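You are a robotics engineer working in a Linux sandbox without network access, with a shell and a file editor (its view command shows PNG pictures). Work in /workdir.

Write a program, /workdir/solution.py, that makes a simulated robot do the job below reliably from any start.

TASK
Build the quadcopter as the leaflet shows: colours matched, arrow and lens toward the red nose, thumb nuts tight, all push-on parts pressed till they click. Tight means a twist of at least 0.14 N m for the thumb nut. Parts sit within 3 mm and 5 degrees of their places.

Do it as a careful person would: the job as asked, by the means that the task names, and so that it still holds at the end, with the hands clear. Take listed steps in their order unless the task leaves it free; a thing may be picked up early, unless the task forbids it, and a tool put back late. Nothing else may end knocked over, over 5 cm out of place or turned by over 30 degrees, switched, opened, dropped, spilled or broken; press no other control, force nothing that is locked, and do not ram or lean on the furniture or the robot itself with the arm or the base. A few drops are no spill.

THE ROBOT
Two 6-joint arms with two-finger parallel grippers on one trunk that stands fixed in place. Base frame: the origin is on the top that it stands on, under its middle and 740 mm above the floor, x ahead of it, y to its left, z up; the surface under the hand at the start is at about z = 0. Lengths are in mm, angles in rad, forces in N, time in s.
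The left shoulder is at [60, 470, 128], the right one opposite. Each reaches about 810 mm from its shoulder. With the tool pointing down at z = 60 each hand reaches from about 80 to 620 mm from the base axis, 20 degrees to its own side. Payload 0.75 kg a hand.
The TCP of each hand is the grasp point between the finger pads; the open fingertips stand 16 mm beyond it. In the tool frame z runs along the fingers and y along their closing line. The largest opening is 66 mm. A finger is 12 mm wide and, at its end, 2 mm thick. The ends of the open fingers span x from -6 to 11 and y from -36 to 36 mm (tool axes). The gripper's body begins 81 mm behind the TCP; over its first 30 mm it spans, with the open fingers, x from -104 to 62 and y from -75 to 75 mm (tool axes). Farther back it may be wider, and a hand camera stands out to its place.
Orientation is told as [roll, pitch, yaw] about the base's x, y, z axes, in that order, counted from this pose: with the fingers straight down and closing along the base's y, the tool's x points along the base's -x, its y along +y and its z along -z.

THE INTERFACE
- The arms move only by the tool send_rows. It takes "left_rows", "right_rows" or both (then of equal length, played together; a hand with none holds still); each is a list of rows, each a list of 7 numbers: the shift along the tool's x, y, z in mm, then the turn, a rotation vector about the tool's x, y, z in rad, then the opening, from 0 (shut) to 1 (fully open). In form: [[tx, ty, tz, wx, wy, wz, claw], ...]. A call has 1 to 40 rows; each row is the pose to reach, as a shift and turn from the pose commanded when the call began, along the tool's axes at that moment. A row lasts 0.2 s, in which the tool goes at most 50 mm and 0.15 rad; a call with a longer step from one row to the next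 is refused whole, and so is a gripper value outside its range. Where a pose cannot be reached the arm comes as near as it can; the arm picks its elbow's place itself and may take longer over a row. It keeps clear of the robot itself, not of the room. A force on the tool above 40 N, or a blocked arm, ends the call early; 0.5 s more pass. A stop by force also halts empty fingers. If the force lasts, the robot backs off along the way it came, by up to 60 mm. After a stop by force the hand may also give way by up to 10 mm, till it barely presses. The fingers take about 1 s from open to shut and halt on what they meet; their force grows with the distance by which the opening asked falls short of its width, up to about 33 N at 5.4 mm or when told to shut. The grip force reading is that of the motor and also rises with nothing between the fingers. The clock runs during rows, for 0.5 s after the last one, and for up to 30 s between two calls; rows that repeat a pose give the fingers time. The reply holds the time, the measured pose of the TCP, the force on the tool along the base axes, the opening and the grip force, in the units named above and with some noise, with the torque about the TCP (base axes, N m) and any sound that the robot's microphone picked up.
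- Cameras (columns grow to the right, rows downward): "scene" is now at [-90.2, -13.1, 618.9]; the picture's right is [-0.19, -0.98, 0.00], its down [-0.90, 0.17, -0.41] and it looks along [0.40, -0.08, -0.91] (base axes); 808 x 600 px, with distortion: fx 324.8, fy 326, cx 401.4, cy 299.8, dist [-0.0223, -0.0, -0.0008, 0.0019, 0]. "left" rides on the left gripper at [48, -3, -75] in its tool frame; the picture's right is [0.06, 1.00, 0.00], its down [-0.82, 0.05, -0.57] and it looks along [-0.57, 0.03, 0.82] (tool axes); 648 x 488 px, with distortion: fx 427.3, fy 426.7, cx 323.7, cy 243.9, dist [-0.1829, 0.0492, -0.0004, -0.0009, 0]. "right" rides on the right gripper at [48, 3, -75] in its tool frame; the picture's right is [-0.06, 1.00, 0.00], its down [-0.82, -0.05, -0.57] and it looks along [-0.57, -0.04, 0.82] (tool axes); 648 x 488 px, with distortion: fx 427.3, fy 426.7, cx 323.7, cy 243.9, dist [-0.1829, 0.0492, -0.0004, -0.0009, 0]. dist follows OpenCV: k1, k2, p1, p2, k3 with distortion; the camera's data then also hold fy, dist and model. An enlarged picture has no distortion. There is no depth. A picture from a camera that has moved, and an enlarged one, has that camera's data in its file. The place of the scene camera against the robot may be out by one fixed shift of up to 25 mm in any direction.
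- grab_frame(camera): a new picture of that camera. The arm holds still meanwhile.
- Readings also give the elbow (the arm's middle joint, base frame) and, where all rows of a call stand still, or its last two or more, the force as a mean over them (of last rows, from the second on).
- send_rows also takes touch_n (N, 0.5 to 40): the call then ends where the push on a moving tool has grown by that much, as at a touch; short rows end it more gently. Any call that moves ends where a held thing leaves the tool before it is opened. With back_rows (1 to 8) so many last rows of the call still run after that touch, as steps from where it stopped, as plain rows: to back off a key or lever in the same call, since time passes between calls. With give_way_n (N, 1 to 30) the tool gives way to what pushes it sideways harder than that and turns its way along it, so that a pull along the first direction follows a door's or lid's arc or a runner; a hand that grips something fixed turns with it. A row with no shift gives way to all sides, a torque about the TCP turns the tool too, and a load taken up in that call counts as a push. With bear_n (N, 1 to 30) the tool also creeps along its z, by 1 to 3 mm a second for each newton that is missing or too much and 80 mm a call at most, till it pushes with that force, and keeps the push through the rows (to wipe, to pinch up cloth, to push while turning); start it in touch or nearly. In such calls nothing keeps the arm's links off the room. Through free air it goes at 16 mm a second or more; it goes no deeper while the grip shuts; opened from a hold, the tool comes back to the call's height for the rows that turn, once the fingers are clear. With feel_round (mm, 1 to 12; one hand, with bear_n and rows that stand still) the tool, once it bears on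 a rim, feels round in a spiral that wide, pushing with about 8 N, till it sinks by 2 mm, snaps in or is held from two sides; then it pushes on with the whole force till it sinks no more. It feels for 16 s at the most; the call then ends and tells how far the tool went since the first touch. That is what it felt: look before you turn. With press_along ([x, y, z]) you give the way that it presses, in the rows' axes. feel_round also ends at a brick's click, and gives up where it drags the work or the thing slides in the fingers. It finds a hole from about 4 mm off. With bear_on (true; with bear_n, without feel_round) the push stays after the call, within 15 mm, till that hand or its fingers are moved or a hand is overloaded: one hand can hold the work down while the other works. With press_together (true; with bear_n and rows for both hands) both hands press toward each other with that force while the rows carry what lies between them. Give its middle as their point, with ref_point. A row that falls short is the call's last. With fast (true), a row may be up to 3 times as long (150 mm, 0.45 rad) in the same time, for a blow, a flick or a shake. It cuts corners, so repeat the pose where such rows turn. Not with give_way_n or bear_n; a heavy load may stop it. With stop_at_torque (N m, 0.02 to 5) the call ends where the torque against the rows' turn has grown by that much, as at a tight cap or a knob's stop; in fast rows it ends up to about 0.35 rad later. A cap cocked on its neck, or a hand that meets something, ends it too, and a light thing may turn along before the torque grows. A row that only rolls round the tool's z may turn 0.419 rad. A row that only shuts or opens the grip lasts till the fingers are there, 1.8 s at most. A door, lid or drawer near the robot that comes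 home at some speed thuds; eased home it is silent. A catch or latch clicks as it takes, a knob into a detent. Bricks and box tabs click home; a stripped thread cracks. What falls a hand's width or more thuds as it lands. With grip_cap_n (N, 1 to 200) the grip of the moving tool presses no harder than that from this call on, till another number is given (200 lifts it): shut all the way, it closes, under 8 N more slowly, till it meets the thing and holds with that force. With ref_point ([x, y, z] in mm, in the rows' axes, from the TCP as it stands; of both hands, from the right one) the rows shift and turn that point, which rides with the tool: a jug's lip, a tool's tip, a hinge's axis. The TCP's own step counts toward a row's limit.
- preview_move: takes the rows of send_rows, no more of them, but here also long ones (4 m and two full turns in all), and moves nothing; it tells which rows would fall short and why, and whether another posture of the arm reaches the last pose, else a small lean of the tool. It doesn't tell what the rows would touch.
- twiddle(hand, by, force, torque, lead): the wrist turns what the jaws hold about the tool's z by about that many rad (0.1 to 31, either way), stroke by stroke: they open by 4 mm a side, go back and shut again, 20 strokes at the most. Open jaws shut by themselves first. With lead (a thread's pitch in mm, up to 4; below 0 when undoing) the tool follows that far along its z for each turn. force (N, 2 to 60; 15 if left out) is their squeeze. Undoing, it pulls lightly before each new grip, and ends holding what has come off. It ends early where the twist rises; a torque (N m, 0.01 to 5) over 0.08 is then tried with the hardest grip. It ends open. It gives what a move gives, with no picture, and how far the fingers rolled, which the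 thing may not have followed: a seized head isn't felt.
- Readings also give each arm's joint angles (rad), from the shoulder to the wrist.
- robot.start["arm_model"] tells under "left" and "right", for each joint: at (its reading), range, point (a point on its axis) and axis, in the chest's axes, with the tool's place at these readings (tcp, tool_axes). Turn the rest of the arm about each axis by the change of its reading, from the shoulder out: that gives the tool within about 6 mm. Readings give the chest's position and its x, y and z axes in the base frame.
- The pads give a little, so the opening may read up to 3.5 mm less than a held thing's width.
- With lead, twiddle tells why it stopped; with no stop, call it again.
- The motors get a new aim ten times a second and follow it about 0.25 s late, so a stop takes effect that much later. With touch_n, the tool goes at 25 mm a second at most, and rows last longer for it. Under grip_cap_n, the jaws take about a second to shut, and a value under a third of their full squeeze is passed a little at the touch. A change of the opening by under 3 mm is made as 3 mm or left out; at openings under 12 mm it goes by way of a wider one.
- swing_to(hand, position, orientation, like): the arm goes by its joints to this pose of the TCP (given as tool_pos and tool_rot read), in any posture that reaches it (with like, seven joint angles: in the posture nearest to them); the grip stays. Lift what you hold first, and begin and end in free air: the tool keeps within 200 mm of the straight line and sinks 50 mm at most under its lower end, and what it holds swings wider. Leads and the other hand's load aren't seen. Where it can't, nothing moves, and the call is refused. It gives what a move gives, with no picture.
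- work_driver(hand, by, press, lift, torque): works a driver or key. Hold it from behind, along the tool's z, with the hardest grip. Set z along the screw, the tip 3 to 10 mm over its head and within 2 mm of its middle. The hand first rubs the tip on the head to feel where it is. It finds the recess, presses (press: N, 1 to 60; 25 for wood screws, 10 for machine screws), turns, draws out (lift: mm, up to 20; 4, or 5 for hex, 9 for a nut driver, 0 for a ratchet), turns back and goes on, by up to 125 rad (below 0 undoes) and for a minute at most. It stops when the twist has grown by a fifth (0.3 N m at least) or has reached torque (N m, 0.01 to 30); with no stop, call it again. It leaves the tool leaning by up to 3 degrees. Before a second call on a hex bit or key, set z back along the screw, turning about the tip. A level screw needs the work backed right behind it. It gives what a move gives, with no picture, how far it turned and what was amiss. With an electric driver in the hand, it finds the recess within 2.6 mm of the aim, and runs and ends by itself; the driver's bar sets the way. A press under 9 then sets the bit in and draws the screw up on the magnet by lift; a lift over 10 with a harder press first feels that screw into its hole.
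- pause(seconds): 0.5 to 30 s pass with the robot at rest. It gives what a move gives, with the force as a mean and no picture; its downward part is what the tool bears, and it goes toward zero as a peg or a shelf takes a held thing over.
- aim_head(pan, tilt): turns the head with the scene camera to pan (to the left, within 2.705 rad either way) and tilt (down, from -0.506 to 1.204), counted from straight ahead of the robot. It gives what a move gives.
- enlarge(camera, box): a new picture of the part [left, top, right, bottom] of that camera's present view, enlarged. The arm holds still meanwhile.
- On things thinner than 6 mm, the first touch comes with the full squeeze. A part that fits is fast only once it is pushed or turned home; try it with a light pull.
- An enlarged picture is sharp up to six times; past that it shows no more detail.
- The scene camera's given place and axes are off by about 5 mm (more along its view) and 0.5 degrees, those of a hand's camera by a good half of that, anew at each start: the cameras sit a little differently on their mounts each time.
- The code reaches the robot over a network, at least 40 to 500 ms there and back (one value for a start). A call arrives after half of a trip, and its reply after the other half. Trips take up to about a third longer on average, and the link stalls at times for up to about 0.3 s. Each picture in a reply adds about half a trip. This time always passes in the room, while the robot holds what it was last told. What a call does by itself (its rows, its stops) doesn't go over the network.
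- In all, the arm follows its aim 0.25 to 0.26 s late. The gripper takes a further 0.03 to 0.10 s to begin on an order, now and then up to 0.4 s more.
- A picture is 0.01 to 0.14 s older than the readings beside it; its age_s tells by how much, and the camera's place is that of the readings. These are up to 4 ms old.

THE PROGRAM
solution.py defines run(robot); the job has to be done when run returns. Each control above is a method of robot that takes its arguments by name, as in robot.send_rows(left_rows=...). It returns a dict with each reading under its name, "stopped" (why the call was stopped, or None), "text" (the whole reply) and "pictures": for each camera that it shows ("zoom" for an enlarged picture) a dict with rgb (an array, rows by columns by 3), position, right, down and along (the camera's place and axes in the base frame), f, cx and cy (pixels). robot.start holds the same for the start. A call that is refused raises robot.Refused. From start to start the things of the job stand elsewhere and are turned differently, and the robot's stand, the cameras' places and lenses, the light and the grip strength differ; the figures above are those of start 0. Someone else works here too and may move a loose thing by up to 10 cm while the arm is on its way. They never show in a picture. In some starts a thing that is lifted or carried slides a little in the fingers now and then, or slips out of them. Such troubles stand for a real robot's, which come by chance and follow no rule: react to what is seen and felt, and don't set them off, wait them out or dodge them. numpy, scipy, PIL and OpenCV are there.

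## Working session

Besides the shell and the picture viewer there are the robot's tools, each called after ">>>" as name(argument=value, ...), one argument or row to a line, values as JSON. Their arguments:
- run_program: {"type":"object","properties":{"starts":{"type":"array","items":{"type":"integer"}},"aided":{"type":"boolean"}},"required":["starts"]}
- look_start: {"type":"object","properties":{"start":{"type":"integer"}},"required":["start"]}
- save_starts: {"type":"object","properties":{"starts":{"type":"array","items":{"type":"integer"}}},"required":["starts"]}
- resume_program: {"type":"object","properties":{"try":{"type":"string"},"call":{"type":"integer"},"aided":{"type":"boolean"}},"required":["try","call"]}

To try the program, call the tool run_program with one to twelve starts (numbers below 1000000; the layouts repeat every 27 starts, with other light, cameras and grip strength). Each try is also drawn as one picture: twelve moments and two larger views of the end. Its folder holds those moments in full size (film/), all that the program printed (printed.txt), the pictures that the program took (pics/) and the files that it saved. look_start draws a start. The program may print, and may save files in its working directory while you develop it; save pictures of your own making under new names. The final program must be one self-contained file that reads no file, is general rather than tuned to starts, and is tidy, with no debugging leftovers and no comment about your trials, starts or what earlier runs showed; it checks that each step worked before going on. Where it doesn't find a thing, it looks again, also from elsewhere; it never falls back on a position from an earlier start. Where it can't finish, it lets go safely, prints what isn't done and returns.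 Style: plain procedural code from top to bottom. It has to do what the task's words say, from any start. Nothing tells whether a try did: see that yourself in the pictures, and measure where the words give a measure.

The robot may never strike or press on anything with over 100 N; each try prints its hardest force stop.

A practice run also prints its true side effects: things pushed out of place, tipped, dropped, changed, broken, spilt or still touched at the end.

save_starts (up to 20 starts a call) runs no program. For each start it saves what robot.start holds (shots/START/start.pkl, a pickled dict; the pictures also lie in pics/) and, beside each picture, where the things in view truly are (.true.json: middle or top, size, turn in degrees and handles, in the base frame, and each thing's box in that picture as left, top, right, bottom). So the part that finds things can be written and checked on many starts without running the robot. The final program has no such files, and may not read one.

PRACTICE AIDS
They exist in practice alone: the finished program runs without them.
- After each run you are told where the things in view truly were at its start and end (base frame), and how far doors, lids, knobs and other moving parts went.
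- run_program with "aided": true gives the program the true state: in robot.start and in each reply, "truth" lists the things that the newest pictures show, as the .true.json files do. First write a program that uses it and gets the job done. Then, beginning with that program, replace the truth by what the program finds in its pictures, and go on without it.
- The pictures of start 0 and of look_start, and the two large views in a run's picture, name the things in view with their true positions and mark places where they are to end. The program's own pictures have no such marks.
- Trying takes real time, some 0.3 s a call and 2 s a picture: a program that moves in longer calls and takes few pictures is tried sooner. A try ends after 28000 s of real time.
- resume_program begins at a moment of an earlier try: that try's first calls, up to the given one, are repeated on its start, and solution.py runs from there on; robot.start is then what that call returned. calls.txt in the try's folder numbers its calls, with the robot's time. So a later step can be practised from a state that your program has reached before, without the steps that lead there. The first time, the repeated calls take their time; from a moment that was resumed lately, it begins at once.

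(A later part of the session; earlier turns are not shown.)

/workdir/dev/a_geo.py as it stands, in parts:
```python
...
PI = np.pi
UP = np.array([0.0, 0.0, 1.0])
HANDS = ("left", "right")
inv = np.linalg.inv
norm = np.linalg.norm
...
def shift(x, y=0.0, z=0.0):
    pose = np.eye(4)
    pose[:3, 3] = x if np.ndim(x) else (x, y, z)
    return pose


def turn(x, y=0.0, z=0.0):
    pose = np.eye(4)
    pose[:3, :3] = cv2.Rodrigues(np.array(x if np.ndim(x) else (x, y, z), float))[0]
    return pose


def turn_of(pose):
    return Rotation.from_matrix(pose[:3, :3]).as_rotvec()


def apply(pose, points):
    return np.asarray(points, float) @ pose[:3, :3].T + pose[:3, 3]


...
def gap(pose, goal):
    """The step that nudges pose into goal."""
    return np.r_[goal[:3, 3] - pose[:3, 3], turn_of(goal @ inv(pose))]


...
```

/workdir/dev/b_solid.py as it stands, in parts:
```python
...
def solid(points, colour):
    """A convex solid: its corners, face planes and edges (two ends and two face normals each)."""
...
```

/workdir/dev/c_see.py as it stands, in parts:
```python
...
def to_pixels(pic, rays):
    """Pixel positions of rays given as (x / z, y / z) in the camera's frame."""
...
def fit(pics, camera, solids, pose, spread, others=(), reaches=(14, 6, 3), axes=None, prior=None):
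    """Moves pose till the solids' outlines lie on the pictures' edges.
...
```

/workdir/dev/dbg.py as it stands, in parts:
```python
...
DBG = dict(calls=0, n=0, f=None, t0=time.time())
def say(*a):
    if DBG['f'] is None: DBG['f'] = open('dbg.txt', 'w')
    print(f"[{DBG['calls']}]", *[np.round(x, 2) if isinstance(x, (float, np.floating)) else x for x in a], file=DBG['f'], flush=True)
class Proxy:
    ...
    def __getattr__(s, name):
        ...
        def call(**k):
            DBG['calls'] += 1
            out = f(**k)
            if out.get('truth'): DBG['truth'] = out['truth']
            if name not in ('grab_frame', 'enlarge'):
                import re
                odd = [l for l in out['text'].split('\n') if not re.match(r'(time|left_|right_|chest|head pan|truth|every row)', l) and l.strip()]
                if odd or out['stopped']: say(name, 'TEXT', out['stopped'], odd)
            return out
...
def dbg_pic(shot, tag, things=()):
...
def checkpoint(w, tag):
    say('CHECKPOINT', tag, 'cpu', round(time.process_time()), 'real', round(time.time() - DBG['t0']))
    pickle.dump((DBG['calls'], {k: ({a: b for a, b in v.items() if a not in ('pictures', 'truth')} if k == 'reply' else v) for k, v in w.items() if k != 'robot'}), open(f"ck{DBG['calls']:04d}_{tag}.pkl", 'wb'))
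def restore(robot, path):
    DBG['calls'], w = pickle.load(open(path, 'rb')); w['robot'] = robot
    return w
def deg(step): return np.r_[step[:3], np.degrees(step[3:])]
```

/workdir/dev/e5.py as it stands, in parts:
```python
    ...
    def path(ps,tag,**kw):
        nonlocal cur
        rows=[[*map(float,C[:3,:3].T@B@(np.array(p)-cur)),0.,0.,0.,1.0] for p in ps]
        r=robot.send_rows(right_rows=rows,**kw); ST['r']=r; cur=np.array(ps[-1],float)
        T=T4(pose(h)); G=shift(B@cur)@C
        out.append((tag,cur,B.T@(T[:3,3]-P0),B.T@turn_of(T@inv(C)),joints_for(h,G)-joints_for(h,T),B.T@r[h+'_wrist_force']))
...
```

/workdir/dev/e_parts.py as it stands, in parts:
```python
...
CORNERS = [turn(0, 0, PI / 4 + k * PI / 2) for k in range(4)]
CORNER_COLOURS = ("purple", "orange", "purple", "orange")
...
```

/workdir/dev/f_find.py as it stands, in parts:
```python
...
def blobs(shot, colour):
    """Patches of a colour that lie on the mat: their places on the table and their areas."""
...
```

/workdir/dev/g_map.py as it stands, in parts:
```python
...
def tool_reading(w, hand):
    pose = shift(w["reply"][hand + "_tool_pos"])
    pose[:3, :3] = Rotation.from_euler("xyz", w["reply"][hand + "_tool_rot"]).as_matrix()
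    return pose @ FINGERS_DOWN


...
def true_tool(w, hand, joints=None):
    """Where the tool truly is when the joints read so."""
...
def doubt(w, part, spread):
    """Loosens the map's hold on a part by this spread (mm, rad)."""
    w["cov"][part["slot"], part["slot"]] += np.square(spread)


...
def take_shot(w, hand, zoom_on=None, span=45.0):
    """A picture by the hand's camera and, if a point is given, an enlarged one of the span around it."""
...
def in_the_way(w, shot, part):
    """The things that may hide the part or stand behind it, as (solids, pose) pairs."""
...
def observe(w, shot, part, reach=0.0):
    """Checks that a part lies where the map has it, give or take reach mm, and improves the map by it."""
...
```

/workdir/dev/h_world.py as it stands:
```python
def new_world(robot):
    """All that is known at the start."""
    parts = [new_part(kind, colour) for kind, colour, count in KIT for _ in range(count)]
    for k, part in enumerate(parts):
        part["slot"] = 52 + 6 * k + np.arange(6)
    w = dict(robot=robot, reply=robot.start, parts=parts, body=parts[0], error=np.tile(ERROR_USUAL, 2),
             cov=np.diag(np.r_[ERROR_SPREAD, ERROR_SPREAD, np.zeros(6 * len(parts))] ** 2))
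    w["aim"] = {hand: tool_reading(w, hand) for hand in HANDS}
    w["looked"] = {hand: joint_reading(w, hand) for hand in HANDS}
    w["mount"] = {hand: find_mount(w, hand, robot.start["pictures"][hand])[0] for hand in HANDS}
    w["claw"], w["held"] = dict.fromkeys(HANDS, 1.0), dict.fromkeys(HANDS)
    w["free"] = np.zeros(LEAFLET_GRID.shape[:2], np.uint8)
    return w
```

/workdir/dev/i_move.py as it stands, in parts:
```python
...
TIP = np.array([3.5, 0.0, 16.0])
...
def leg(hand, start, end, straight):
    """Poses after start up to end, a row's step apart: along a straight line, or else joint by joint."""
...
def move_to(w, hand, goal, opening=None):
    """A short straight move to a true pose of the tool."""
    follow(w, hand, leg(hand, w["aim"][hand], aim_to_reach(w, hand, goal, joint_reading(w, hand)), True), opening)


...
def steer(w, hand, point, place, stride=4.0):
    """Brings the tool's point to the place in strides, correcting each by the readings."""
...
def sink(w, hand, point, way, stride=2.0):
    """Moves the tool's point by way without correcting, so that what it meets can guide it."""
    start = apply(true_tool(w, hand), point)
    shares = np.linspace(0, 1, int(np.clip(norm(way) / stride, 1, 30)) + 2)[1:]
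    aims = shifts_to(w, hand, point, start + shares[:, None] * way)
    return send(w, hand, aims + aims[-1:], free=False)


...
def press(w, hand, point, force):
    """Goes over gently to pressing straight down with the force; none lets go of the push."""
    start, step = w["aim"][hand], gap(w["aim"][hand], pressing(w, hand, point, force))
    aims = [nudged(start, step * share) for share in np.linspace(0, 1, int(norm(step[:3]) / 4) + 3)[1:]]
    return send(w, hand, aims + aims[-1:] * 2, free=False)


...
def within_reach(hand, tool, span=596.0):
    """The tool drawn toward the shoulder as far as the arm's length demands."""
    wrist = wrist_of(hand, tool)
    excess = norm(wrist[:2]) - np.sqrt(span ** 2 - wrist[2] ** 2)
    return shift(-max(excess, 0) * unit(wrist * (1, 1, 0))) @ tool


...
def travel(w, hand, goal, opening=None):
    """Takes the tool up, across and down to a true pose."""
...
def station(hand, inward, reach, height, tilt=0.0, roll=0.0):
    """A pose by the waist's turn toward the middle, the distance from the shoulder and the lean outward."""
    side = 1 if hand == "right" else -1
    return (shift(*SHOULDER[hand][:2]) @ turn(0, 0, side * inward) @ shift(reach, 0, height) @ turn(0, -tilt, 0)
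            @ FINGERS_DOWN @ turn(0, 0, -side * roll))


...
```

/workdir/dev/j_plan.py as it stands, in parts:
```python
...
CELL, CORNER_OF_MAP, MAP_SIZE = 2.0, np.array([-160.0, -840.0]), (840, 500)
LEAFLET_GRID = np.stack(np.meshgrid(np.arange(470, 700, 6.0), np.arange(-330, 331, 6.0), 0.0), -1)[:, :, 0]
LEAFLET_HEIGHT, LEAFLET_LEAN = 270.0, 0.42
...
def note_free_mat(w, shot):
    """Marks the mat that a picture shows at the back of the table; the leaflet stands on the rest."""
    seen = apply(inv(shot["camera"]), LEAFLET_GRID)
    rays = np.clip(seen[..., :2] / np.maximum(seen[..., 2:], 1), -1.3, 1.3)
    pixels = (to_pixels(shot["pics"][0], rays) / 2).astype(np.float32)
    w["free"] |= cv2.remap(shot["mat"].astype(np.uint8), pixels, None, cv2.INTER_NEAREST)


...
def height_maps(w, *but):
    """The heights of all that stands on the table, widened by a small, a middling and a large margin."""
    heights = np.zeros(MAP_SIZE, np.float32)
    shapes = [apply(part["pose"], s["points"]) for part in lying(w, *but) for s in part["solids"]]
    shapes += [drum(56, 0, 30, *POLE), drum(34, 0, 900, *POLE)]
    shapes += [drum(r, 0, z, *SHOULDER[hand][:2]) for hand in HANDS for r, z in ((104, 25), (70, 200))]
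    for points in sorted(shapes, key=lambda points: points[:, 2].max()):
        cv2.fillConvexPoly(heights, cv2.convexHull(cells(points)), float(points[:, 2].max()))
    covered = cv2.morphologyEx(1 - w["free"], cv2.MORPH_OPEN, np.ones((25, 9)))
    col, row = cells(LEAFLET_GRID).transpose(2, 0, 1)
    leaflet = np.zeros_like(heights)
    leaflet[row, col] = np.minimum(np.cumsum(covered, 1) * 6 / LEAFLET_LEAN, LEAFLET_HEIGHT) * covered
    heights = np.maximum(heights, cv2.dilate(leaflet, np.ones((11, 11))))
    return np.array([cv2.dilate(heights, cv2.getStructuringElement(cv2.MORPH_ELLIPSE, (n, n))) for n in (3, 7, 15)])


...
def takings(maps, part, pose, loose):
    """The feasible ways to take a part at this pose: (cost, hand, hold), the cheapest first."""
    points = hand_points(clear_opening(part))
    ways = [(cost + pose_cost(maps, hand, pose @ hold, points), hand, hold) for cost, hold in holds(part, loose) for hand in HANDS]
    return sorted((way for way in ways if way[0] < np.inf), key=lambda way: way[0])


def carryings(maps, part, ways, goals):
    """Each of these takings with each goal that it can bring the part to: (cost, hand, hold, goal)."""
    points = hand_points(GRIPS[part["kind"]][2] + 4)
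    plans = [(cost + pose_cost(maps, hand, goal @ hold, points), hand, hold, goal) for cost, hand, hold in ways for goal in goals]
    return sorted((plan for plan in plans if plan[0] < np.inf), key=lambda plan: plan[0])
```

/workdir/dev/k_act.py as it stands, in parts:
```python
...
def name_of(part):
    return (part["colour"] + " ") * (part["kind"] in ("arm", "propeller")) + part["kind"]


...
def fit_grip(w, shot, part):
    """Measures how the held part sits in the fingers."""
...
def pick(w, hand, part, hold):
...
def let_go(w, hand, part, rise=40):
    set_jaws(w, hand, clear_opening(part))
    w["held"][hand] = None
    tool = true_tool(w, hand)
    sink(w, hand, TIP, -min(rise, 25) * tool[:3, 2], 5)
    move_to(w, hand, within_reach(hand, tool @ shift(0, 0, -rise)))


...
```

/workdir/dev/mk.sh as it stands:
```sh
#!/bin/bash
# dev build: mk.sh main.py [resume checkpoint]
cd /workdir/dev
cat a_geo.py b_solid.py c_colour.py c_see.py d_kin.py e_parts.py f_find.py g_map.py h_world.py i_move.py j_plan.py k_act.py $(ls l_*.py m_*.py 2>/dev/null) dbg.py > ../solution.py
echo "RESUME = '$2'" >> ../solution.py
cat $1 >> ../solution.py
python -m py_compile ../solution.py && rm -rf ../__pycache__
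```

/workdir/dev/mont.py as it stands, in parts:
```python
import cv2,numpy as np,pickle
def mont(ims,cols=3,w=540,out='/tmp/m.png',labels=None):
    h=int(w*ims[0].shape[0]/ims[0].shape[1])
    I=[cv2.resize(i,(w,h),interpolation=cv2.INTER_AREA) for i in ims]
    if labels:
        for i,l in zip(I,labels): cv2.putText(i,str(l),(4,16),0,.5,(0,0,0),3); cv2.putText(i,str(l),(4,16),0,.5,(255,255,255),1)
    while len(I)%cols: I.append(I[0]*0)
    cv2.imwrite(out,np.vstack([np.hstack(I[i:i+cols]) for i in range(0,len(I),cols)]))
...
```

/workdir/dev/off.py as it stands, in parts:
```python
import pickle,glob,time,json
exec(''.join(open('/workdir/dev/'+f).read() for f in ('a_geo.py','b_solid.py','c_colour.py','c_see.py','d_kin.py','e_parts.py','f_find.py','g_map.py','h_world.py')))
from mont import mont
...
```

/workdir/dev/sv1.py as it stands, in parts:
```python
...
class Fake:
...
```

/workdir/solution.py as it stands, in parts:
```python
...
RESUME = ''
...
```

```bash
cd /workdir/runs; d=$(ls -d */ | tail -1); ls $d; cat $d/dbg.txt | cut -c1-420
```

```text
calls.txt
ck0030_survey.pkl
ck0055_body.pkl
d0033_look1.jpg
d0037_look2.jpg
d0044_held.jpg
d0055_down.jpg
dbg.txt
film
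film.png
map.png
pics
printed.txt
solution.py
[1] send_rows TEXT None ["left joints allow a turn about the tool's z of: [2.967, -2.967]"]
[2] send_rows TEXT None ["right joints allow a turn about the tool's z of: [2.967, -2.967]"]
[3] send_rows TEXT None ["left joints allow a turn about the tool's z of: [0.349, -5.585]"]
[4] send_rows TEXT None ["left joints allow a turn about the tool's z of: [0.175, -5.934]"]
[6] send_rows TEXT None ["left joints allow a turn about the tool's z of: [0.175, -5.934]"]
[8] send_rows TEXT None ["left joints allow a turn about the tool's z of: [0.175, -5.934]"]
[10] send_rows TEXT None ["left joints allow a turn about the tool's z of: [0.175, -5.934]"]
[12] send_rows TEXT None ["left joints allow a turn about the tool's z of: [0.175, -5.934]"]
[14] send_rows TEXT None ["left joints allow a turn about the tool's z of: [0.0, -5.934]"]
[16] send_rows TEXT None ["left joints allow a turn about the tool's z of: [2.443, -3.491]"]
[17] send_rows TEXT None ["left joints allow a turn about the tool's z of: [2.967, -2.967]"]
[18] send_rows TEXT None ["right joints allow a turn about the tool's z of: [5.585, -0.349]"]
[19] send_rows TEXT None ["right joints allow a turn about the tool's z of: [5.934, 0.0]"]
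[21] send_rows TEXT None ["right joints allow a turn about the tool's z of: [5.934, -0.175]"]
[23] send_rows TEXT None ["right joints allow a turn about the tool's z of: [5.934, -0.175]"]
[25] send_rows TEXT None ["right joints allow a turn about the tool's z of: [5.934, -0.175]"]
[27] send_rows TEXT None ["right joints allow a turn about the tool's z of: [5.934, -0.175]"]
[29] send_rows TEXT None ["right joints allow a turn about the tool's z of: [5.934, 0.0]"]
[30] [('body', array([ 249., -109.])), ('orange arm', array([218., 123.])), ('orange arm', array([128.,  45.])), ('purple arm', array([257., 293.])), ('purple arm', array([166., 253.])), ('deck', array([368., 214.])), ('nut', array([ 140., -204.])), ('nut', array([  81., -322.])), ('nut', array([ 312., -227.])), ('nut', array([ 269., -263.])), ('controller', array([ 216., -246.])), ('canopy', array([ 381., -109.])), 
[30] CHECKPOINT survey cpu 11 real 29
[30] [(np.float64(0.0), 'right'), (np.float64(0.0), 'right'), (np.float64(0.2), 'right'), (np.float64(0.2), 'right'), (np.float64(0.7), 'right'), (np.float64(0.7), 'right')]
[31] send_rows TEXT None ["right joints allow a turn about the tool's z of: [4.712, -1.222]"]
[31]     r tip [ 268.02 -115.98   75.42] dq [  0.08   3.79   0.81 -14.01   0.99   4.  ] F [-0.1, 0.0, 3.6] T [-0.22, 0.18, -0.02] open 66.1 0.0
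[33] look1 body True [ 0.35  1.18 -1.1  -0.1  -0.08 -0.03]
[34] send_rows TEXT None ["right joints allow a turn about the tool's z of: [4.712, -1.222]"]
[34]     r tip [ 265.98 -114.41   30.45] dq [-2.77 -1.02  4.51 -0.31 -4.97 -3.63] F [1.0, 0.8, 4.2] T [-0.26, 0.05, -0.02] open 66.1 0.0
[35] send_rows TEXT None ["right joints allow a turn about the tool's z of: [4.712, -1.222]"]
[35]     r tip [ 265.95 -113.85   16.98] dq [-2.3   0.68 -0.26  0.53  0.18  3.63] F [1.1, 0.9, 4.2] T [-0.25, 0.08, 0.05] open 66.1 0.0
[37] look2 body True [ 0.23  0.39 -0.11  0.01 -0.03 -0.05] tool off [-1.14  0.29  0.5   0.08 -0.05  0.37]
[38] send_rows TEXT None ["right joints allow a turn about the tool's z of: [4.712, -1.222]"]
[38]     r tip [ 265.29 -113.2    12.17] dq [ 0.66 -1.37  0.97  0.4  -1.57  0.45] F [0.7, 0.4, 2.9] T [-0.26, 0.08, 0.05] open 66.1 0.1
[39] send_rows TEXT None ["right joints allow a turn about the tool's z of: [4.712, -1.222]"]
[39]     r tip [ 265.29 -113.03    8.48] dq [ 0.06 -1.66 -3.12 -0.06  4.78  2.19] F [1.7, 1.3, 4.0] T [-0.24, 0.09, 0.04] open 66.1 0.1
[40] send_rows TEXT None ["right joints allow a turn about the tool's z of: [4.712, -1.222]"]
[40]     r tip [ 265.18 -113.39    1.1 ] dq [-0.18  2.04  1.07  0.13 -3.12 -0.35] F [0.6, 1.0, 3.6] T [-0.23, 0.11, 0.03] open 66.1 0.0
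[40] at grip, miss [-0.05  0.07  1.08] [-0.06  0.05  1.08 -0.03 -0.01  0.48]
[41] send_rows TEXT None ["right joints allow a turn about the tool's z of: [4.712, -1.222]"]
[41]     r tip [ 265.08 -113.39    1.  ] dq [ 0.21  0.05  0.32 -0.01 -0.37  0.22] F [0.4, 0.2, 7.8] T [-0.38, 0.11, 0.02] open 59.1 33.5
[41] closed 59.1 33.5 width 59.6
[42] send_rows TEXT None ["right joints allow a turn about the tool's z of: [4.712, -1.222]"]
[42]     r tip [ 265.81 -113.3    46.69] dq [-2.29  1.64 -5.04  0.26  5.64 -3.51] F [1.5, 1.9, -7.1] T [0.17, -0.21, 0.03] open 59.1 32.9
[44] grip body q 0.81 1478 change [0.06 0.01 0.04 0.08 0.04 0.06]
[44] off nominal [ 0.08  0.01 -1.14  0.05  0.05 -0.43] opening 59.1
[45] send_rows TEXT None ["right joints allow a turn about the tool's z of: [2.443, -3.665]"]
[45]     r tip [ 256.02 -111.82  123.44] dq [ 1.97 -5.63 -1.09 -1.49 -2.51 -2.87] F [3.0, 3.8, -2.1] T [-0.01, -0.02, -0.01] open 59.1 32.8
[46] send_rows TEXT None ["right joints allow a turn about the tool's z of: [0.349, -5.76]"]
[46]     r tip [ 251.24 -108.26   36.91] dq [ 4.99 11.05 -2.1  -0.55  1.26 -0.64] F [0.6, 0.7, 1.8] T [-0.18, 0.14, -0.02] open 59.1 33.2
[47] send_rows TEXT None ["right joints allow a turn about the tool's z of: [0.349, -5.76]"]
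[47]     r tip [ 253.55 -109.08   12.77] dq [-5.22 -0.31  0.98 -0.67 -0.81  4.27] F [0.9, 0.2, 3.4] T [-0.2, 0.19, -0.04] open 59.1 33.5
[48] send_rows TEXT None ["right joints allow a turn about the tool's z of: [0.349, -5.76]"]
[48]     r tip [ 251.61 -108.55    8.96] dq [ 1.58 -1.18  1.25 -1.48  1.72  1.05] F [1.8, 1.1, 3.2] T [-0.2, 0.14, -0.06] open 59.1 33.4
[49] send_rows TEXT None ["right joints allow a turn about the tool's z of: [0.349, -5.76]"]
[49]     r tip [ 252.6  -109.07    5.17] dq [-1.98 -2.42  2.57  0.15 -0.15 -0.89] F [-0.1, 0.6, 3.4] T [-0.18, 0.22, -0.05] open 59.1 33.4
[50] send_rows TEXT None ["right joints allow a turn about the tool's z of: [0.349, -5.76]"]
[50]     r tip [ 252.74 -108.43    1.74] dq [ 0.53 -7.59 -1.97 -0.13  5.12  0.58] F [2.1, -0.5, 11.5] T [-0.34, 0.68, 0.11] open 59.1 32.8
[50] set down [ 0.75 -0.35  0.88  0.12 -0.14 -0.8 ]
[51] send_rows TEXT None ["right joints allow a turn about the tool's z of: [0.349, -5.76]"]
[51]     r tip [ 253.43 -108.22    0.54] dq [-1.5  -4.47 -2.21  0.62  1.33 -1.87] F [2.2, 0.7, 10.9] T [-0.32, 0.4, 0.08] open 65.8 0.0
[52] send_rows TEXT None ["right joints allow a turn about the tool's z of: [0.349, -5.76]"]
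[52]     r tip [ 253.87 -106.94   26.85] dq [ 0.79 -1.87 -2.13 -0.91 -1.97 -0.09] F [0.6, 0.8, -7.1] T [0.19, -0.16, 0.03] open 66.1 0.2
[53] send_rows TEXT None ["right joints allow a turn about the tool's z of: [0.349, -5.76]"]
[53]     r tip [ 253.54 -107.24   57.25] dq [-0.47 -2.99 -1.98  1.11 -1.52  4.55] F [3.7, 4.5, -4.1] T [0.17, -0.21, 0.07] open 66.1 0.0
[55] after set down True [ 0.29 -0.47 -0.86 -0.11  0.17  0.02]
[55] CHECKPOINT body cpu 12 real 42
```

```bash
cd /workdir/dev; cat > v.py <<'EOF'
import sys,glob,cv2,numpy as np,os
# v.py RUN pat [pat...] : stack debug pictures
run=sorted(glob.glob(f'/workdir/runs/{sys.argv[1]}*'))[-1]
F=[f for p in sys.argv[2:] for f in sorted(glob.glob(f'{run}/d*{p}*.jpg'))]
I=[]
for f in F:
    a=cv2.imread(f)
    if a.shape[1]<1296: a=np.hstack([a,a*0])
    a=cv2.resize(a,None,fx=.7,fy=.7,interpolation=cv2.INTER_AREA) if len(F)>2 else a
    cv2.putText(a,os.path.basename(f),(4,16),0,.55,(0,0,0),3); cv2.putText(a,os.path.basename(f),(4,16),0,.55,(255,255,255),1); I.append(a)
c=2 if len(I)>2 else 1
while len(I)%c: I.append(I[0]*0)
cv2.imwrite('/tmp/m.png',np.vstack([np.hstack(I[i:i+c]) for i in range(0,len(I),c)]))
EOF
python v.py 015 0; sed -i "s/chest|head pan|truth|every row)/chest|head pan|truth|every row|left joints allow|right joints allow)/" dbg.py
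```

```text
(no output)
```

View /tmp/m.png

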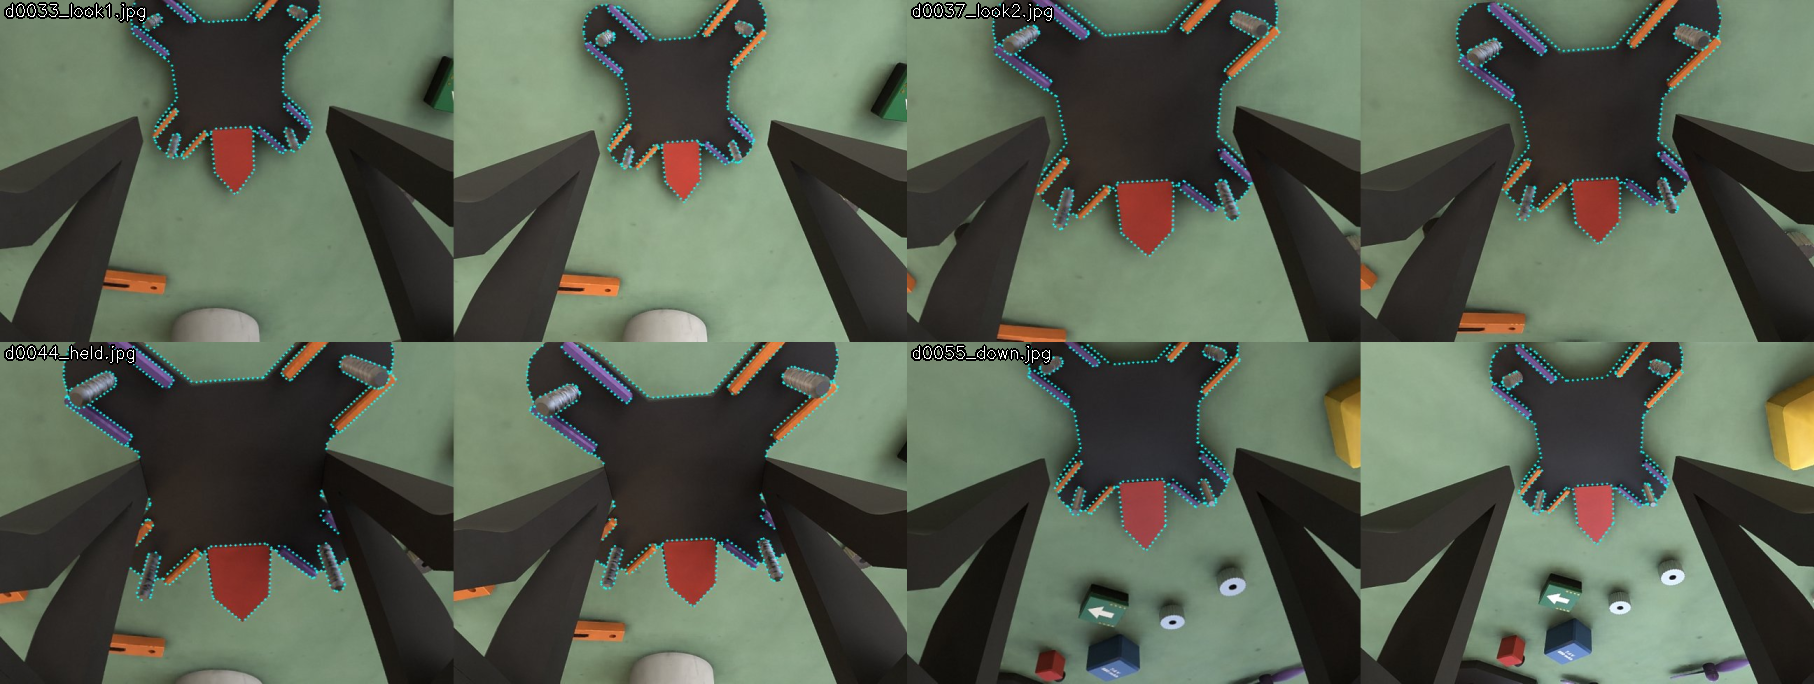

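View /workdir/runs/015_start0/map.png

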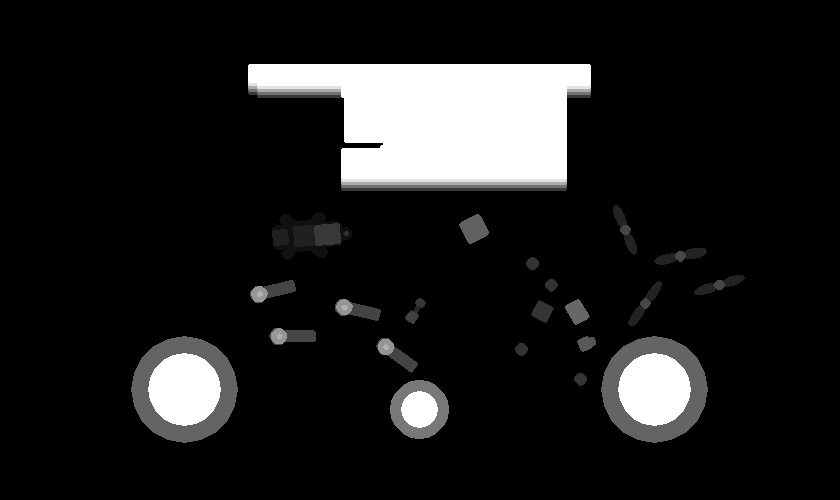

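```bash
cd /workdir/dev; sed -i "s/'g_map.py','h_world.py')/'g_map.py','h_world.py','i_move.py','j_plan.py','k_act.py','dbg.py')/" off.py; cat > lf.py <<'EOF'
from off import *
from sv1 import Fake
ims=[]
for f in sorted(glob.glob('/workdir/runs/012_*/log.pkl')):
    L=pickle.load(open(f,'rb')); R=Fake(); R.start=dict(L[0]['r'],pictures={e['cam']:e['pic'] for e in L[:2]})
    w=new_world(R); cnt=np.zeros(w['free'].shape); pics=[]
    for e in L[2:]:
        if e['tag']=='survey':
            R.e=e; w['reply']=e['r']; s=take_shot(w,e['cam']); blobs(s,'red'); w['free'][:]=0; note_free_mat(w,s); cnt+=w['free']
            I=np.ascontiguousarray(e['pic']['rgb'][:,:,::-1]).copy(); I[cv2.resize(s['mat'].astype(np.uint8),(648,488))>0,0]=255
            P=apply(inv(s['camera']),LEAFLET_GRID[::4,::4].reshape(-1,3)); P=P[(P[:,2]>1)&(norm(P[:,:2],axis=1)<1.3*P[:,2])]
            for q in to_pixels(s['pics'][0],P[:,:2]/P[:,2:]): cv2.circle(I,tuple(q.astype(int)),2,(0,0,255),-1)
            pics.append(I)
    ims.append(cv2.resize(cv2.cvtColor((np.minimum(cnt,3)*80).astype(np.uint8).T[::-1,::-1],cv2.COLOR_GRAY2BGR),(648,488),interpolation=0))
    if 'start0' in f: keep=pics
mont(keep+ims,6,300)
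EOF
python lf.py
```

```text
(no output)
```

View /tmp/m.png

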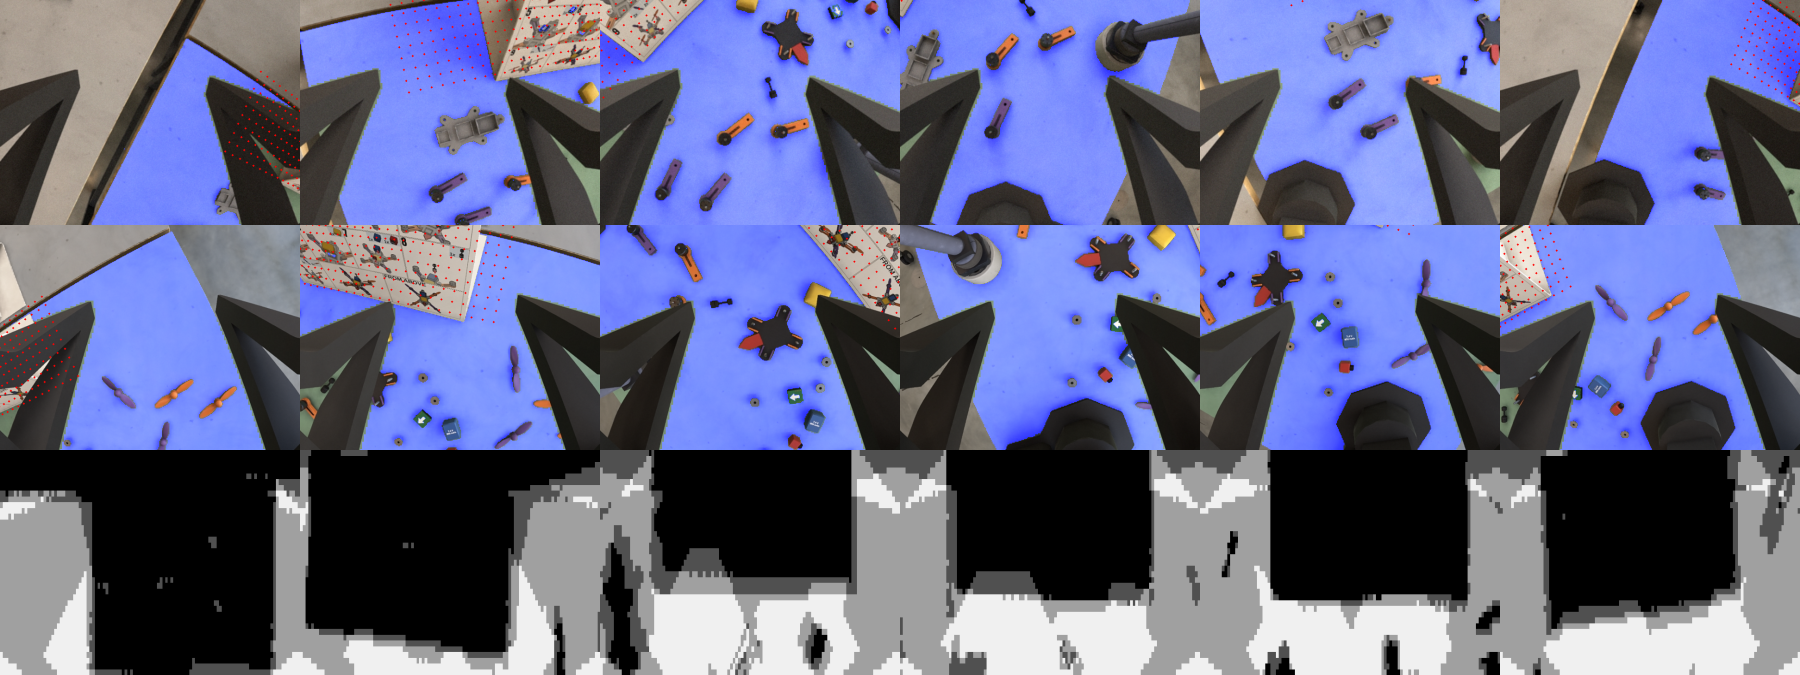

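```bash
cd /workdir/dev; python - <<'EOF'
s=open('j_plan.py').read()
s=s.replace("np.arange(470, 700, 6.0), np.arange(-330, 331, 6.0)","np.arange(400, 700, 6.0), np.arange(-360, 361, 6.0)")
s=s.replace('''    covered = cv2.morphologyEx(1 - w["free"], cv2.MORPH_OPEN, np.ones((25, 9)))
''','''    covered = 1 - cv2.morphologyEx(w["free"], cv2.MORPH_OPEN, np.ones((3, 3)))
    covered = cv2.morphologyEx(covered, cv2.MORPH_OPEN, np.ones((25, 9)))
    covered *= covered[:, [36]]
''')
open('j_plan.py','w').write(s)
s=open('h_world.py').read()
s=s.replace('''    w["aim"] =''','''    w["body"]["bare"] = w["body"]["solids"]
    w["aim"] =''')
open('h_world.py','w').write(s)
EOF
cat > l_fit.py <<'EOF'
# ---------------------------------------------------------------- fitting parts to the drone

# per kind: how far above its seat it first meets the drone, and the push that takes it home
ENTRY = dict(arm=(20.8, 3), deck=(11.8, 3), nut=(7.8, 3), controller=(4, 15), canopy=(13.2, 15), battery=(10, 15),
             camera=(4, 15), antenna=(8.1, 15), propeller=(8, 15))


def fitted(w, *but):
    return [part for part in w["parts"] if part["place"] == "drone" and not any(part is other for other in but)]


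def rebuild_drone(w):
    """Makes the body's model that of the drone as far as it is built."""
    w["body"]["solids"] = w["body"]["bare"] + [solid(apply(part["seat"], s["points"]), s["colour"])
                                               for part in fitted(w) for s in part["solids"]]


def fit_on_drone(w, shot, part, seat, spread, reaches=(8, 4)):
    """Measures where a part sits on the drone, starting from this seat; gives that and the fit's quality."""
    body = w["body"]
    others = [(body["bare"], body["pose"]), *((other["solids"], body["pose"] @ other["seat"]) for other in fitted(w, part)),
              *in_the_way(w, shot, body)]
    pose = body["pose"] @ seat
    found, _, _, _ = fit(shot["pics"][:1], shot["camera"], part["solids"], pose, spread, others, reaches)
    found, quality, count, _ = fit(shot["pics"], shot["camera"], part["solids"], found, spread, others, (6, 4), prior=pose)
    return inv(body["pose"]) @ found, quality * min(1, count / 20)


def sight_seat(w, hand, part, base, seat, reach):
    """Looks at the held part and its seat in one picture; gives the seat's pose."""
    body = w["body"]
    target = body["pose"] @ base.get("seat", np.eye(4)) @ seat
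    held = true_tool(w, hand) @ part["grip"]
    shot = take_shot(w, hand, (target[:3, 3] + apply(held, part["middle"])) / 2, part["radius"] + 22)
    fit_grip(w, shot, part)
    before = inv(shot["camera"]) @ body["pose"]  #D
    ok = observe(w, shot, body, reach)
    say('drone', ok, deg(gap(before, inv(shot["camera"]) @ body["pose"])))  #D
    if base is not body:
        found, quality = fit_on_drone(w, shot, base, base["seat"], [1, 1, 0.5, 0.01, 0.01, 0.02])
        say('base', quality, deg(gap(base["seat"], found)))  #D
        base["seat"] = found
    dbg_pic(shot, 'seat', [(body["solids"], body["pose"]), (part["solids"], shot["tool"] @ part["grip"])])  #D
    return body["pose"] @ base.get("seat", np.eye(4)) @ seat


def line_up(w, hand, part, base, seat):
    """Brings the held part to just over its seat; gives the seat's pose."""
    mouth = ENTRY[part["kind"]][0]
    target = w["body"]["pose"] @ base.get("seat", np.eye(4)) @ seat
    travel(w, hand, within_reach(hand, shift(0, 0, mouth + 45) @ target @ inv(part["grip"])))
    target = sight_seat(w, hand, part, base, seat, 0)
    move_to(w, hand, within_reach(hand, shift(0, 0, mouth + 22) @ target @ inv(part["grip"])))
    move_to(w, hand, shift(0, 0, mouth + 10) @ target @ inv(part["grip"]))
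    target = sight_seat(w, hand, part, base, seat, 0)
    say('over seat', deg(gap(shift(0, 0, mouth + 10) @ target, true_tool(w, hand) @ part["grip"])))  #D
    steer(w, hand, part["grip"][:3, 3], target[:3, 3] + (mouth + 2) * UP, 3)
    say('at mouth', deg(gap(shift(0, 0, mouth + 2) @ target, true_tool(w, hand) @ part["grip"])))  #D
    return target


EOF
cat > x2.py <<'EOF'
def do(w, part, base, seats, push=None, stay=False):
    body = w['body']; B = body['pose'] @ base.get('seat', np.eye(4))
    maps = height_maps(w, part)
    ways = takings(maps, part, part['pose'], False)
    plans = carryings(maps, part, ways, [B @ s for s in seats])
    say('=====', name_of(part), [(round(c, 1), h) for c, h, _, _ in plans[:4]])
    c, h, hold, goal = plans[0]
    seat = inv(B) @ goal
    DBG['verbose'] = False
    pick(w, h, part, hold)
    target = line_up(w, h, part, base, seat)
    checkpoint(w, 'mouth')
    if stay: return h, target, seat
    DBG['verbose'] = True
    mouth, force = ENTRY[part['kind']]
    def off(): return deg(gap(target, true_tool(w, h) @ part['grip']))
    sink(w, h, part['grip'][:3, 3], -(mouth + 3) * UP); say('sunk', off())
    for f in push or (force,):
        press(w, h, TIP, f); say('pressed', f, off())
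    press(w, h, TIP, 0); say('released', off())
    DBG['verbose'] = False
    let_go(w, h, part, 45)
    check(w, h, part, base, seat)
def check(w, h, part, base, seat):
    body = w['body']
    part.update(place='drone', seat=base.get('seat', np.eye(4)) @ seat); rebuild_drone(w)
    shot = take_shot(w, h, apply(body['pose'] @ part['seat'], part['middle']), part['radius'] + 14)
    b = body['pose']; ok = observe(w, shot, body)
    if not ok: doubt(w, body, [3, 3, 0, 0, 0, .05]); say('again', observe(w, shot, body))
    found, q = fit_on_drone(w, shot, part, part['seat'], [3, 3, 3, .05, .05, .05])
    say('CHECK', ok, 'body moved', deg(gap(b, body['pose'])), 'q', q, 'off seat', deg(gap(part['seat'], found)))
    part['seat'] = found; rebuild_drone(w)
    dbg_pic(shot, 'check', [(body['solids'], body['pose'])])
    checkpoint(w, 'done')
def run(robot):
    robot = Proxy(robot)
    w = restore(robot, RESUME); body = w['body']; body['bare'] = body['solids']
    w['free'] = np.ones(LEAFLET_GRID.shape[:2], np.uint8); w['free'][12:86, 11:] = 0
    P = lambda kind: [p for p in w['parts'] if p['kind'] == kind and p['place'] == 'table']
    ant = P('antenna')[0]
    maps = height_maps(w, body)
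    c, h, hold, goal = carryings(maps, body, takings(maps, body, body['pose'], False), [shift(245, -50) @ turn(0, 0, -PI / 2)])[0]
    # antenna out of the way is not needed: keep the body where it is
    for k in range(4):
        arm = [p for p in P('arm') if p['colour'] == CORNER_COLOURS[k]][0]
        try: do(w, arm, body, [CORNERS[k] @ shift(48, 0, 8)])
        except IndexError: say('no plan', k)
EOF
./mk.sh x2.py /workdir/runs/015_start0/ck0055_body.pkl
```

```text
(no output)
```

>>> resume_program(
  try="015_start0",
  call=55,
  aided=true,
)

```text
start 0: the program ran to its end; ended at 270 s after 106 calls; force stops 0; side effects: none; picture: runs/016_start0/film.png
truly, at the start (base frame, mm): drone body middle [252.0, -108.0, 15.0], turned -107.0 degrees; motor arm middle [131.0, 43.0, 19.0], turned 54.0 degrees; motor arm middle [169.0, 251.0, 19.0], turned 90.0 degrees; motor arm middle [221.0, 121.0, 19.0], turned 78.0 degrees; motor arm middle [259.0, 291.0, 19.0], turned 104.0 degrees; top deck middle [370.0, 213.0, 7.0], turned -177.0 degrees; flight controller middle [220.0, -245.0, 7.0], turned -118.0 degrees; canopy middle [383.0, -108.0, 12.0], turned -154.0 degrees; battery pack middle [219.0, -314.0, 13.0], turned -58.0 degrees; drone camera middle [157.0, -335.0, 11.0], turned 19.0 degrees; antenna middle [221.0, 6.0, 8.0], turned -30.0 degrees; propeller middle [274.0, -598.0, 9.0], turned 107.0 degrees; propeller middle [237.0, -451.0, 9.0], turned 145.0 degrees; propeller middle [331.0, -520.0, 9.0], turned -78.0 degrees; propeller middle [383.0, -410.0, 9.0], turned -158.0 degrees; thumb nut middle [315.0, -226.0, 7.0], turned 107.0 degrees
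truly, at the end (base frame, mm): drone body middle [256.0, -126.0, 15.0], turned 0.0 degrees; motor arm middle [198.0, -165.0, 33.0], turned -136.0 degrees; motor arm middle [169.0, 251.0, 19.0], turned 90.0 degrees; motor arm middle [313.0, -52.0, 22.0], turned 44.0 degrees; motor arm middle [199.0, -52.0, 22.0], turned 135.0 degrees; top deck middle [370.0, 213.0, 7.0], turned -177.0 degrees; flight controller middle [220.0, -245.0, 7.0], turned -118.0 degrees; canopy middle [383.0, -108.0, 12.0], turned -154.0 degrees; battery pack middle [219.0, -314.0, 13.0], turned -58.0 degrees; drone camera middle [157.0, -335.0, 11.0], turned 19.0 degrees; antenna middle [221.0, 6.0, 8.0], turned -30.0 degrees; propeller middle [274.0, -598.0, 9.0], turned 107.0 degrees; propeller middle [237.0, -451.0, 9.0], turned 145.0 degrees; thumb nut middle [315.0, -226.0, 7.0], turned 107.0 degrees; thumb nut middle [272.0, -263.0, 7.0], turned 161.0 degrees; thumb nut middle [85.0, -322.0, 7.0], turned -5.0 degrees
```

```bash
cd /workdir/runs; d=$(ls -d */ | tail -1); cat $d/dbg.txt | cut -c1-220
```

```text
[55] ===== purple arm []
[55] no plan 0
[55] ===== orange arm [(np.float64(1.7), 'right'), (np.float64(2.2), 'right'), (np.float64(2.3), 'left'), (np.float64(2.4), 'left')]
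[59] look1 orange arm True [-0.7  -1.66 -0.33 -0.19 -0.13 -0.12]
[63] look2 orange arm True [-0.1  -0.57 -0.24 -0.35 -0.02 -0.02] tool off [-1.44 -1.75 -2.57 -0.2  -0.05  0.2 ]
[67] at grip, miss [-1.16 -0.95 -0.54] [-1.19 -0.87 -0.54 -0.29 -0.13  0.33]
[68] closed 16.8 32.8 width 18.1
[71] grip orange arm q 0.74 405 change [-0.9   0.14  0.05  0.21 -0.34  0.6 ]
[71] off nominal [ 1.16  0.14 -0.13 -0.1   0.24  0.27] opening 16.8
[74] grip orange arm q 0.65 399 change [ 0.04  0.01 -0.19 -0.19  0.18 -0.01]
[74] drone True [ 0.29 -0.88 -1.3   0.06 -0.1  -0.11]
[78] grip orange arm q 0.73 380 change [ 0.02 -0.01  0.11 -0.03 -0.11 -0.02]
[78] drone True [ 0.66  0.8   0.71  0.02 -0.35  0.3 ]
[78] over seat [ 1.15 -1.24 -0.7   0.12 -0.11  0.37]
[81] at mouth [-1.55 -0.21 -1.63 -0.17  0.01  0.34]
[81] CHECKPOINT mouth cpu 1 real 36
[82]     r tip [308.99 -52.62  11.  ] dq [ 0.31 -6.8   0.67 -0.31  0.92  0.74] F [0.4, 0.7, 6.7] T [-0.37, 0.34, -0.03] open 16.8 33.5
[82] sunk [-1.45  0.18  0.28  0.18 -0.23  0.28]
[83]     r tip [308.94 -53.02  10.71] dq [-0.82 -5.83 -3.01  1.44  1.    6.14] F [3.9, 6.5, 7.3] T [-0.32, 0.28, -0.05] open 16.8 32.9
[83] pressed 3 [-1.68 -0.04  0.05  0.18 -0.08 -0.15]
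[84]     r tip [308.91 -53.54  10.93] dq [-0.55 -1.61 -1.07  0.34  2.71  3.61] F [2.7, 5.5, -3.3] T [-0.28, 0.04, 0.03] open 16.8 33.3
[84] released [-1.78 -0.5   0.33  0.1   0.   -0.32]
[89] CHECK True body moved [-0.14 -0.12  0.   -0.04  0.01 -0.23] q 0.88 off seat [-0.13 -0.15 -1.01  0.83  0.57 -0.01]
[89] CHECKPOINT done cpu 1 real 41
[89] ===== purple arm [(np.float64(0.3), 'left'), (np.float64(0.4), 'left'), (np.float64(0.7), 'left'), (np.float64(0.7), 'left')]
[93] look1 purple arm True [ 0.62 -0.59 -1.22 -0.07  0.04  0.11]
[97] look2 purple arm True [ 0.03  0.34 -0.16 -0.15 -0.05 -0.03] tool off [-1.46  0.09  0.38  0.17 -0.25  0.29]
[101] at grip, miss [-0.21  0.43  0.08] [-0.31  0.37  0.09  0.2  -0.29  0.47]
[102] closed 16.8 32.3 width 18.1
[105] grip purple arm q 0.72 515 change [-0.34  0.02  0.36 -0.18 -0.33  0.35]
[105] off nominal [-0.55  0.02 -0.63 -0.07 -0.46 -0.16] opening 16.8
[110] grip purple arm q 0.7 499 change [ 0.12 -0.01  0.23  0.12 -0.33  0.07]
[110] drone True [ 0.27  0.75 -1.43  0.11  0.06  0.05]
[114] grip purple arm q 0.64 478 change [-0.05  0.04  0.26  0.12 -0.26  0.12]
[114] drone True [-0.18  0.41 -0.23 -0.03  0.22 -0.04]
[114] over seat [ 1.2   0.97 -1.05  0.45  0.01  0.27]
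[117] at mouth [ 1.07 -0.09 -0.51  0.81  0.05  0.27]
[117] CHECKPOINT mouth cpu 2 real 57
[118]     l tip [198.65 -52.42   8.61] dq [-0.5  -2.68  1.32 -1.45  0.14  3.1 ] F [-0.3, -1.2, 4.5] T [0.37, 0.1, -0.05] open 16.8 33.0
[118] sunk [ 0.41 -0.21 -0.44  0.44  0.04  0.07]
[119]     l tip [198.73 -52.43   8.2 ] dq [ 0.81 -6.33 -1.19 -1.81 -2.62 -0.61] F [0.4, -3.2, 7.7] T [0.09, -0.05, 0.0] open 16.8 33.0
[119] pressed 3 [ 0.53 -0.18 -0.84  0.36  0.12  0.18]
[120]     l tip [198.23 -52.53   8.7 ] dq [-0.93 -2.33 -0.48 -0.02  1.18  1.05] F [1.8, -6.1, -1.2] T [0.28, 0.14, 0.01] open 16.8 33.0
[120] released [-0.02 -0.33 -0.35  0.36  0.12  0.07]
[125] CHECK True body moved [ 0.   -0.05 -0.   -0.   -0.01  0.1 ] q 0.77 off seat [ 0.23 -0.16 -0.6  -0.39  0.5  -0.13]
[125] CHECKPOINT done cpu 2 real 62
[125] ===== orange arm [(np.float64(0.9), 'right'), (np.float64(1.1), 'right'), (np.float64(3.7), 'right'), (np.float64(7.1), 'right')]
[130] look1 orange arm True [-0.59  0.28 -0.21 -0.1  -0.12 -0.07]
[134] look2 orange arm True [-0.31 -0.3   0.29 -0.21  0.   -0.05] tool off [ 0.52  0.1  -0.21  0.38 -0.06  0.16]
[138] at grip, miss [ 1.34 -1.21 -1.49] [ 1.39 -0.96 -1.56 -0.87  0.22  0.19]
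[139] closed 16.8 33.3 width 18.1
[142] grip orange arm q 0.81 454 change [-0.2   0.03  0.11  0.09 -0.11  0.51]
[142] off nominal [-0.07  0.03  1.05  0.43  0.73  0.34] opening 16.8
[146] grip orange arm q 0.69 466 change [-0.04  0.07  0.26  0.34 -0.28  0.26]
[146] drone True [ 0.53  0.08  0.04  0.01  0.15 -0.14]
[150] grip orange arm q 0.75 420 change [ 0.    0.03 -0.12 -0.19  0.2  -0.09]
[150] drone True [-0.48  0.27 -0.43  0.07  0.11 -0.17]
[150] over seat [ 1.49 -0.52 -0.02  0.23 -0.13 -0.16]
[153] at mouth [ 2.06  0.2  -0.11  0.21 -0.42 -0.53]
[153] CHECKPOINT mouth cpu 3 real 77
[154]     r tip [ 198.66 -160.6    21.9 ] dq [  2.71 -30.72  -4.4   -4.15  11.06   5.6 ] F [-4.5, -13.5, 33.4] T [-0.4, 0.05, -0.12] open 16.8 33.3
[154] sunk [ 3.08  3.08 10.8   1.4  -1.15 -0.72]
[155]     r tip [ 198.59 -160.29   22.19] dq [ -1.17 -23.47  -6.21   4.02   2.68  -2.73] F [-0.6, 0.1, 10.4] T [0.08, -0.26, 0.03] open 16.8 33.2
[155] pressed 3 [ 3.04  3.36 11.02  1.41 -0.99 -0.81]
[156]     r tip [ 198.14 -160.82   22.29] dq [-0.1  -0.74 -1.52  2.39  3.39 -0.96] F [-0.4, -3.1, -3.0] T [0.25, -0.13, 0.06] open 16.8 32.9
[156] released [ 2.6   2.8  11.03  1.3  -0.86 -0.87]
[161] again False
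[161] CHECK False body moved [ 0.  0.  0. -0.  0.  0.] q 0.54 off seat [-2.88  2.77 12.22  4.91  3.96 -0.7 ]
[161] CHECKPOINT done cpu 3 real 82
```

```bash
cd /workdir/dev; cat > x3.py <<'EOF'
def run(robot):
    w = new_world(robot); log = []
    rng = np.random.default_rng(int(abs(robot.start['left_tool_pos'][0]) * 10))
    def raw(h, aims):
        back = inv(w['aim'][h]); rows = [[*(back @ a)[:3, 3].tolist(), *turn_of(back @ a).tolist(), 1.] for a in aims]
        w['reply'] = r = robot.send_rows(**{h + '_rows': rows}); w['aim'][h] = aims[-1]
        log.append(dict(h=h, aims=aims, tool=tool_reading(w, h), q=r[h + '_joint angles'], F=r[h + '_wrist_force'], T=r[h + '_ft_torque'], t=r['time'], bad=bool(r['stopped']) or 'out of reach' in r['text']))
    for h in HANDS:
        for o in HANDS: raw(o, leg(o, w['aim'][o], station(o, 0, 280, 260), False))
        for inward, reach in ((1.1, 430), (1.15, 540)):
            A = leg(h, w['aim'][h], station(h, inward, reach, 140, 0, rng.uniform(-2, 2)), False)
            for i in range(0, len(A), 20): raw(h, A[i:i + 20])
            top = w['aim'][h]
            for k in range(3):
                raw(h, leg(h, w['aim'][h], top, True) * 1 + [top] * 4)
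                raw(h, [shift(0, 0, -15) @ top] * 4)
                for j in range(16):
                    d = np.r_[rng.uniform(-2.5, 2.5, 2) * (rng.random() < .7), -rng.uniform(0, 4) * (rng.random() < .8)]
                    raw(h, [shift(d) @ w['aim'][h]] * 2)
                    if j % 5 == 4: raw(h, [w['aim'][h]] * 5)
    pickle.dump(log, open('log.pkl', 'wb'))
EOF
./mk.sh x3.py
```

```text
(no output)
```

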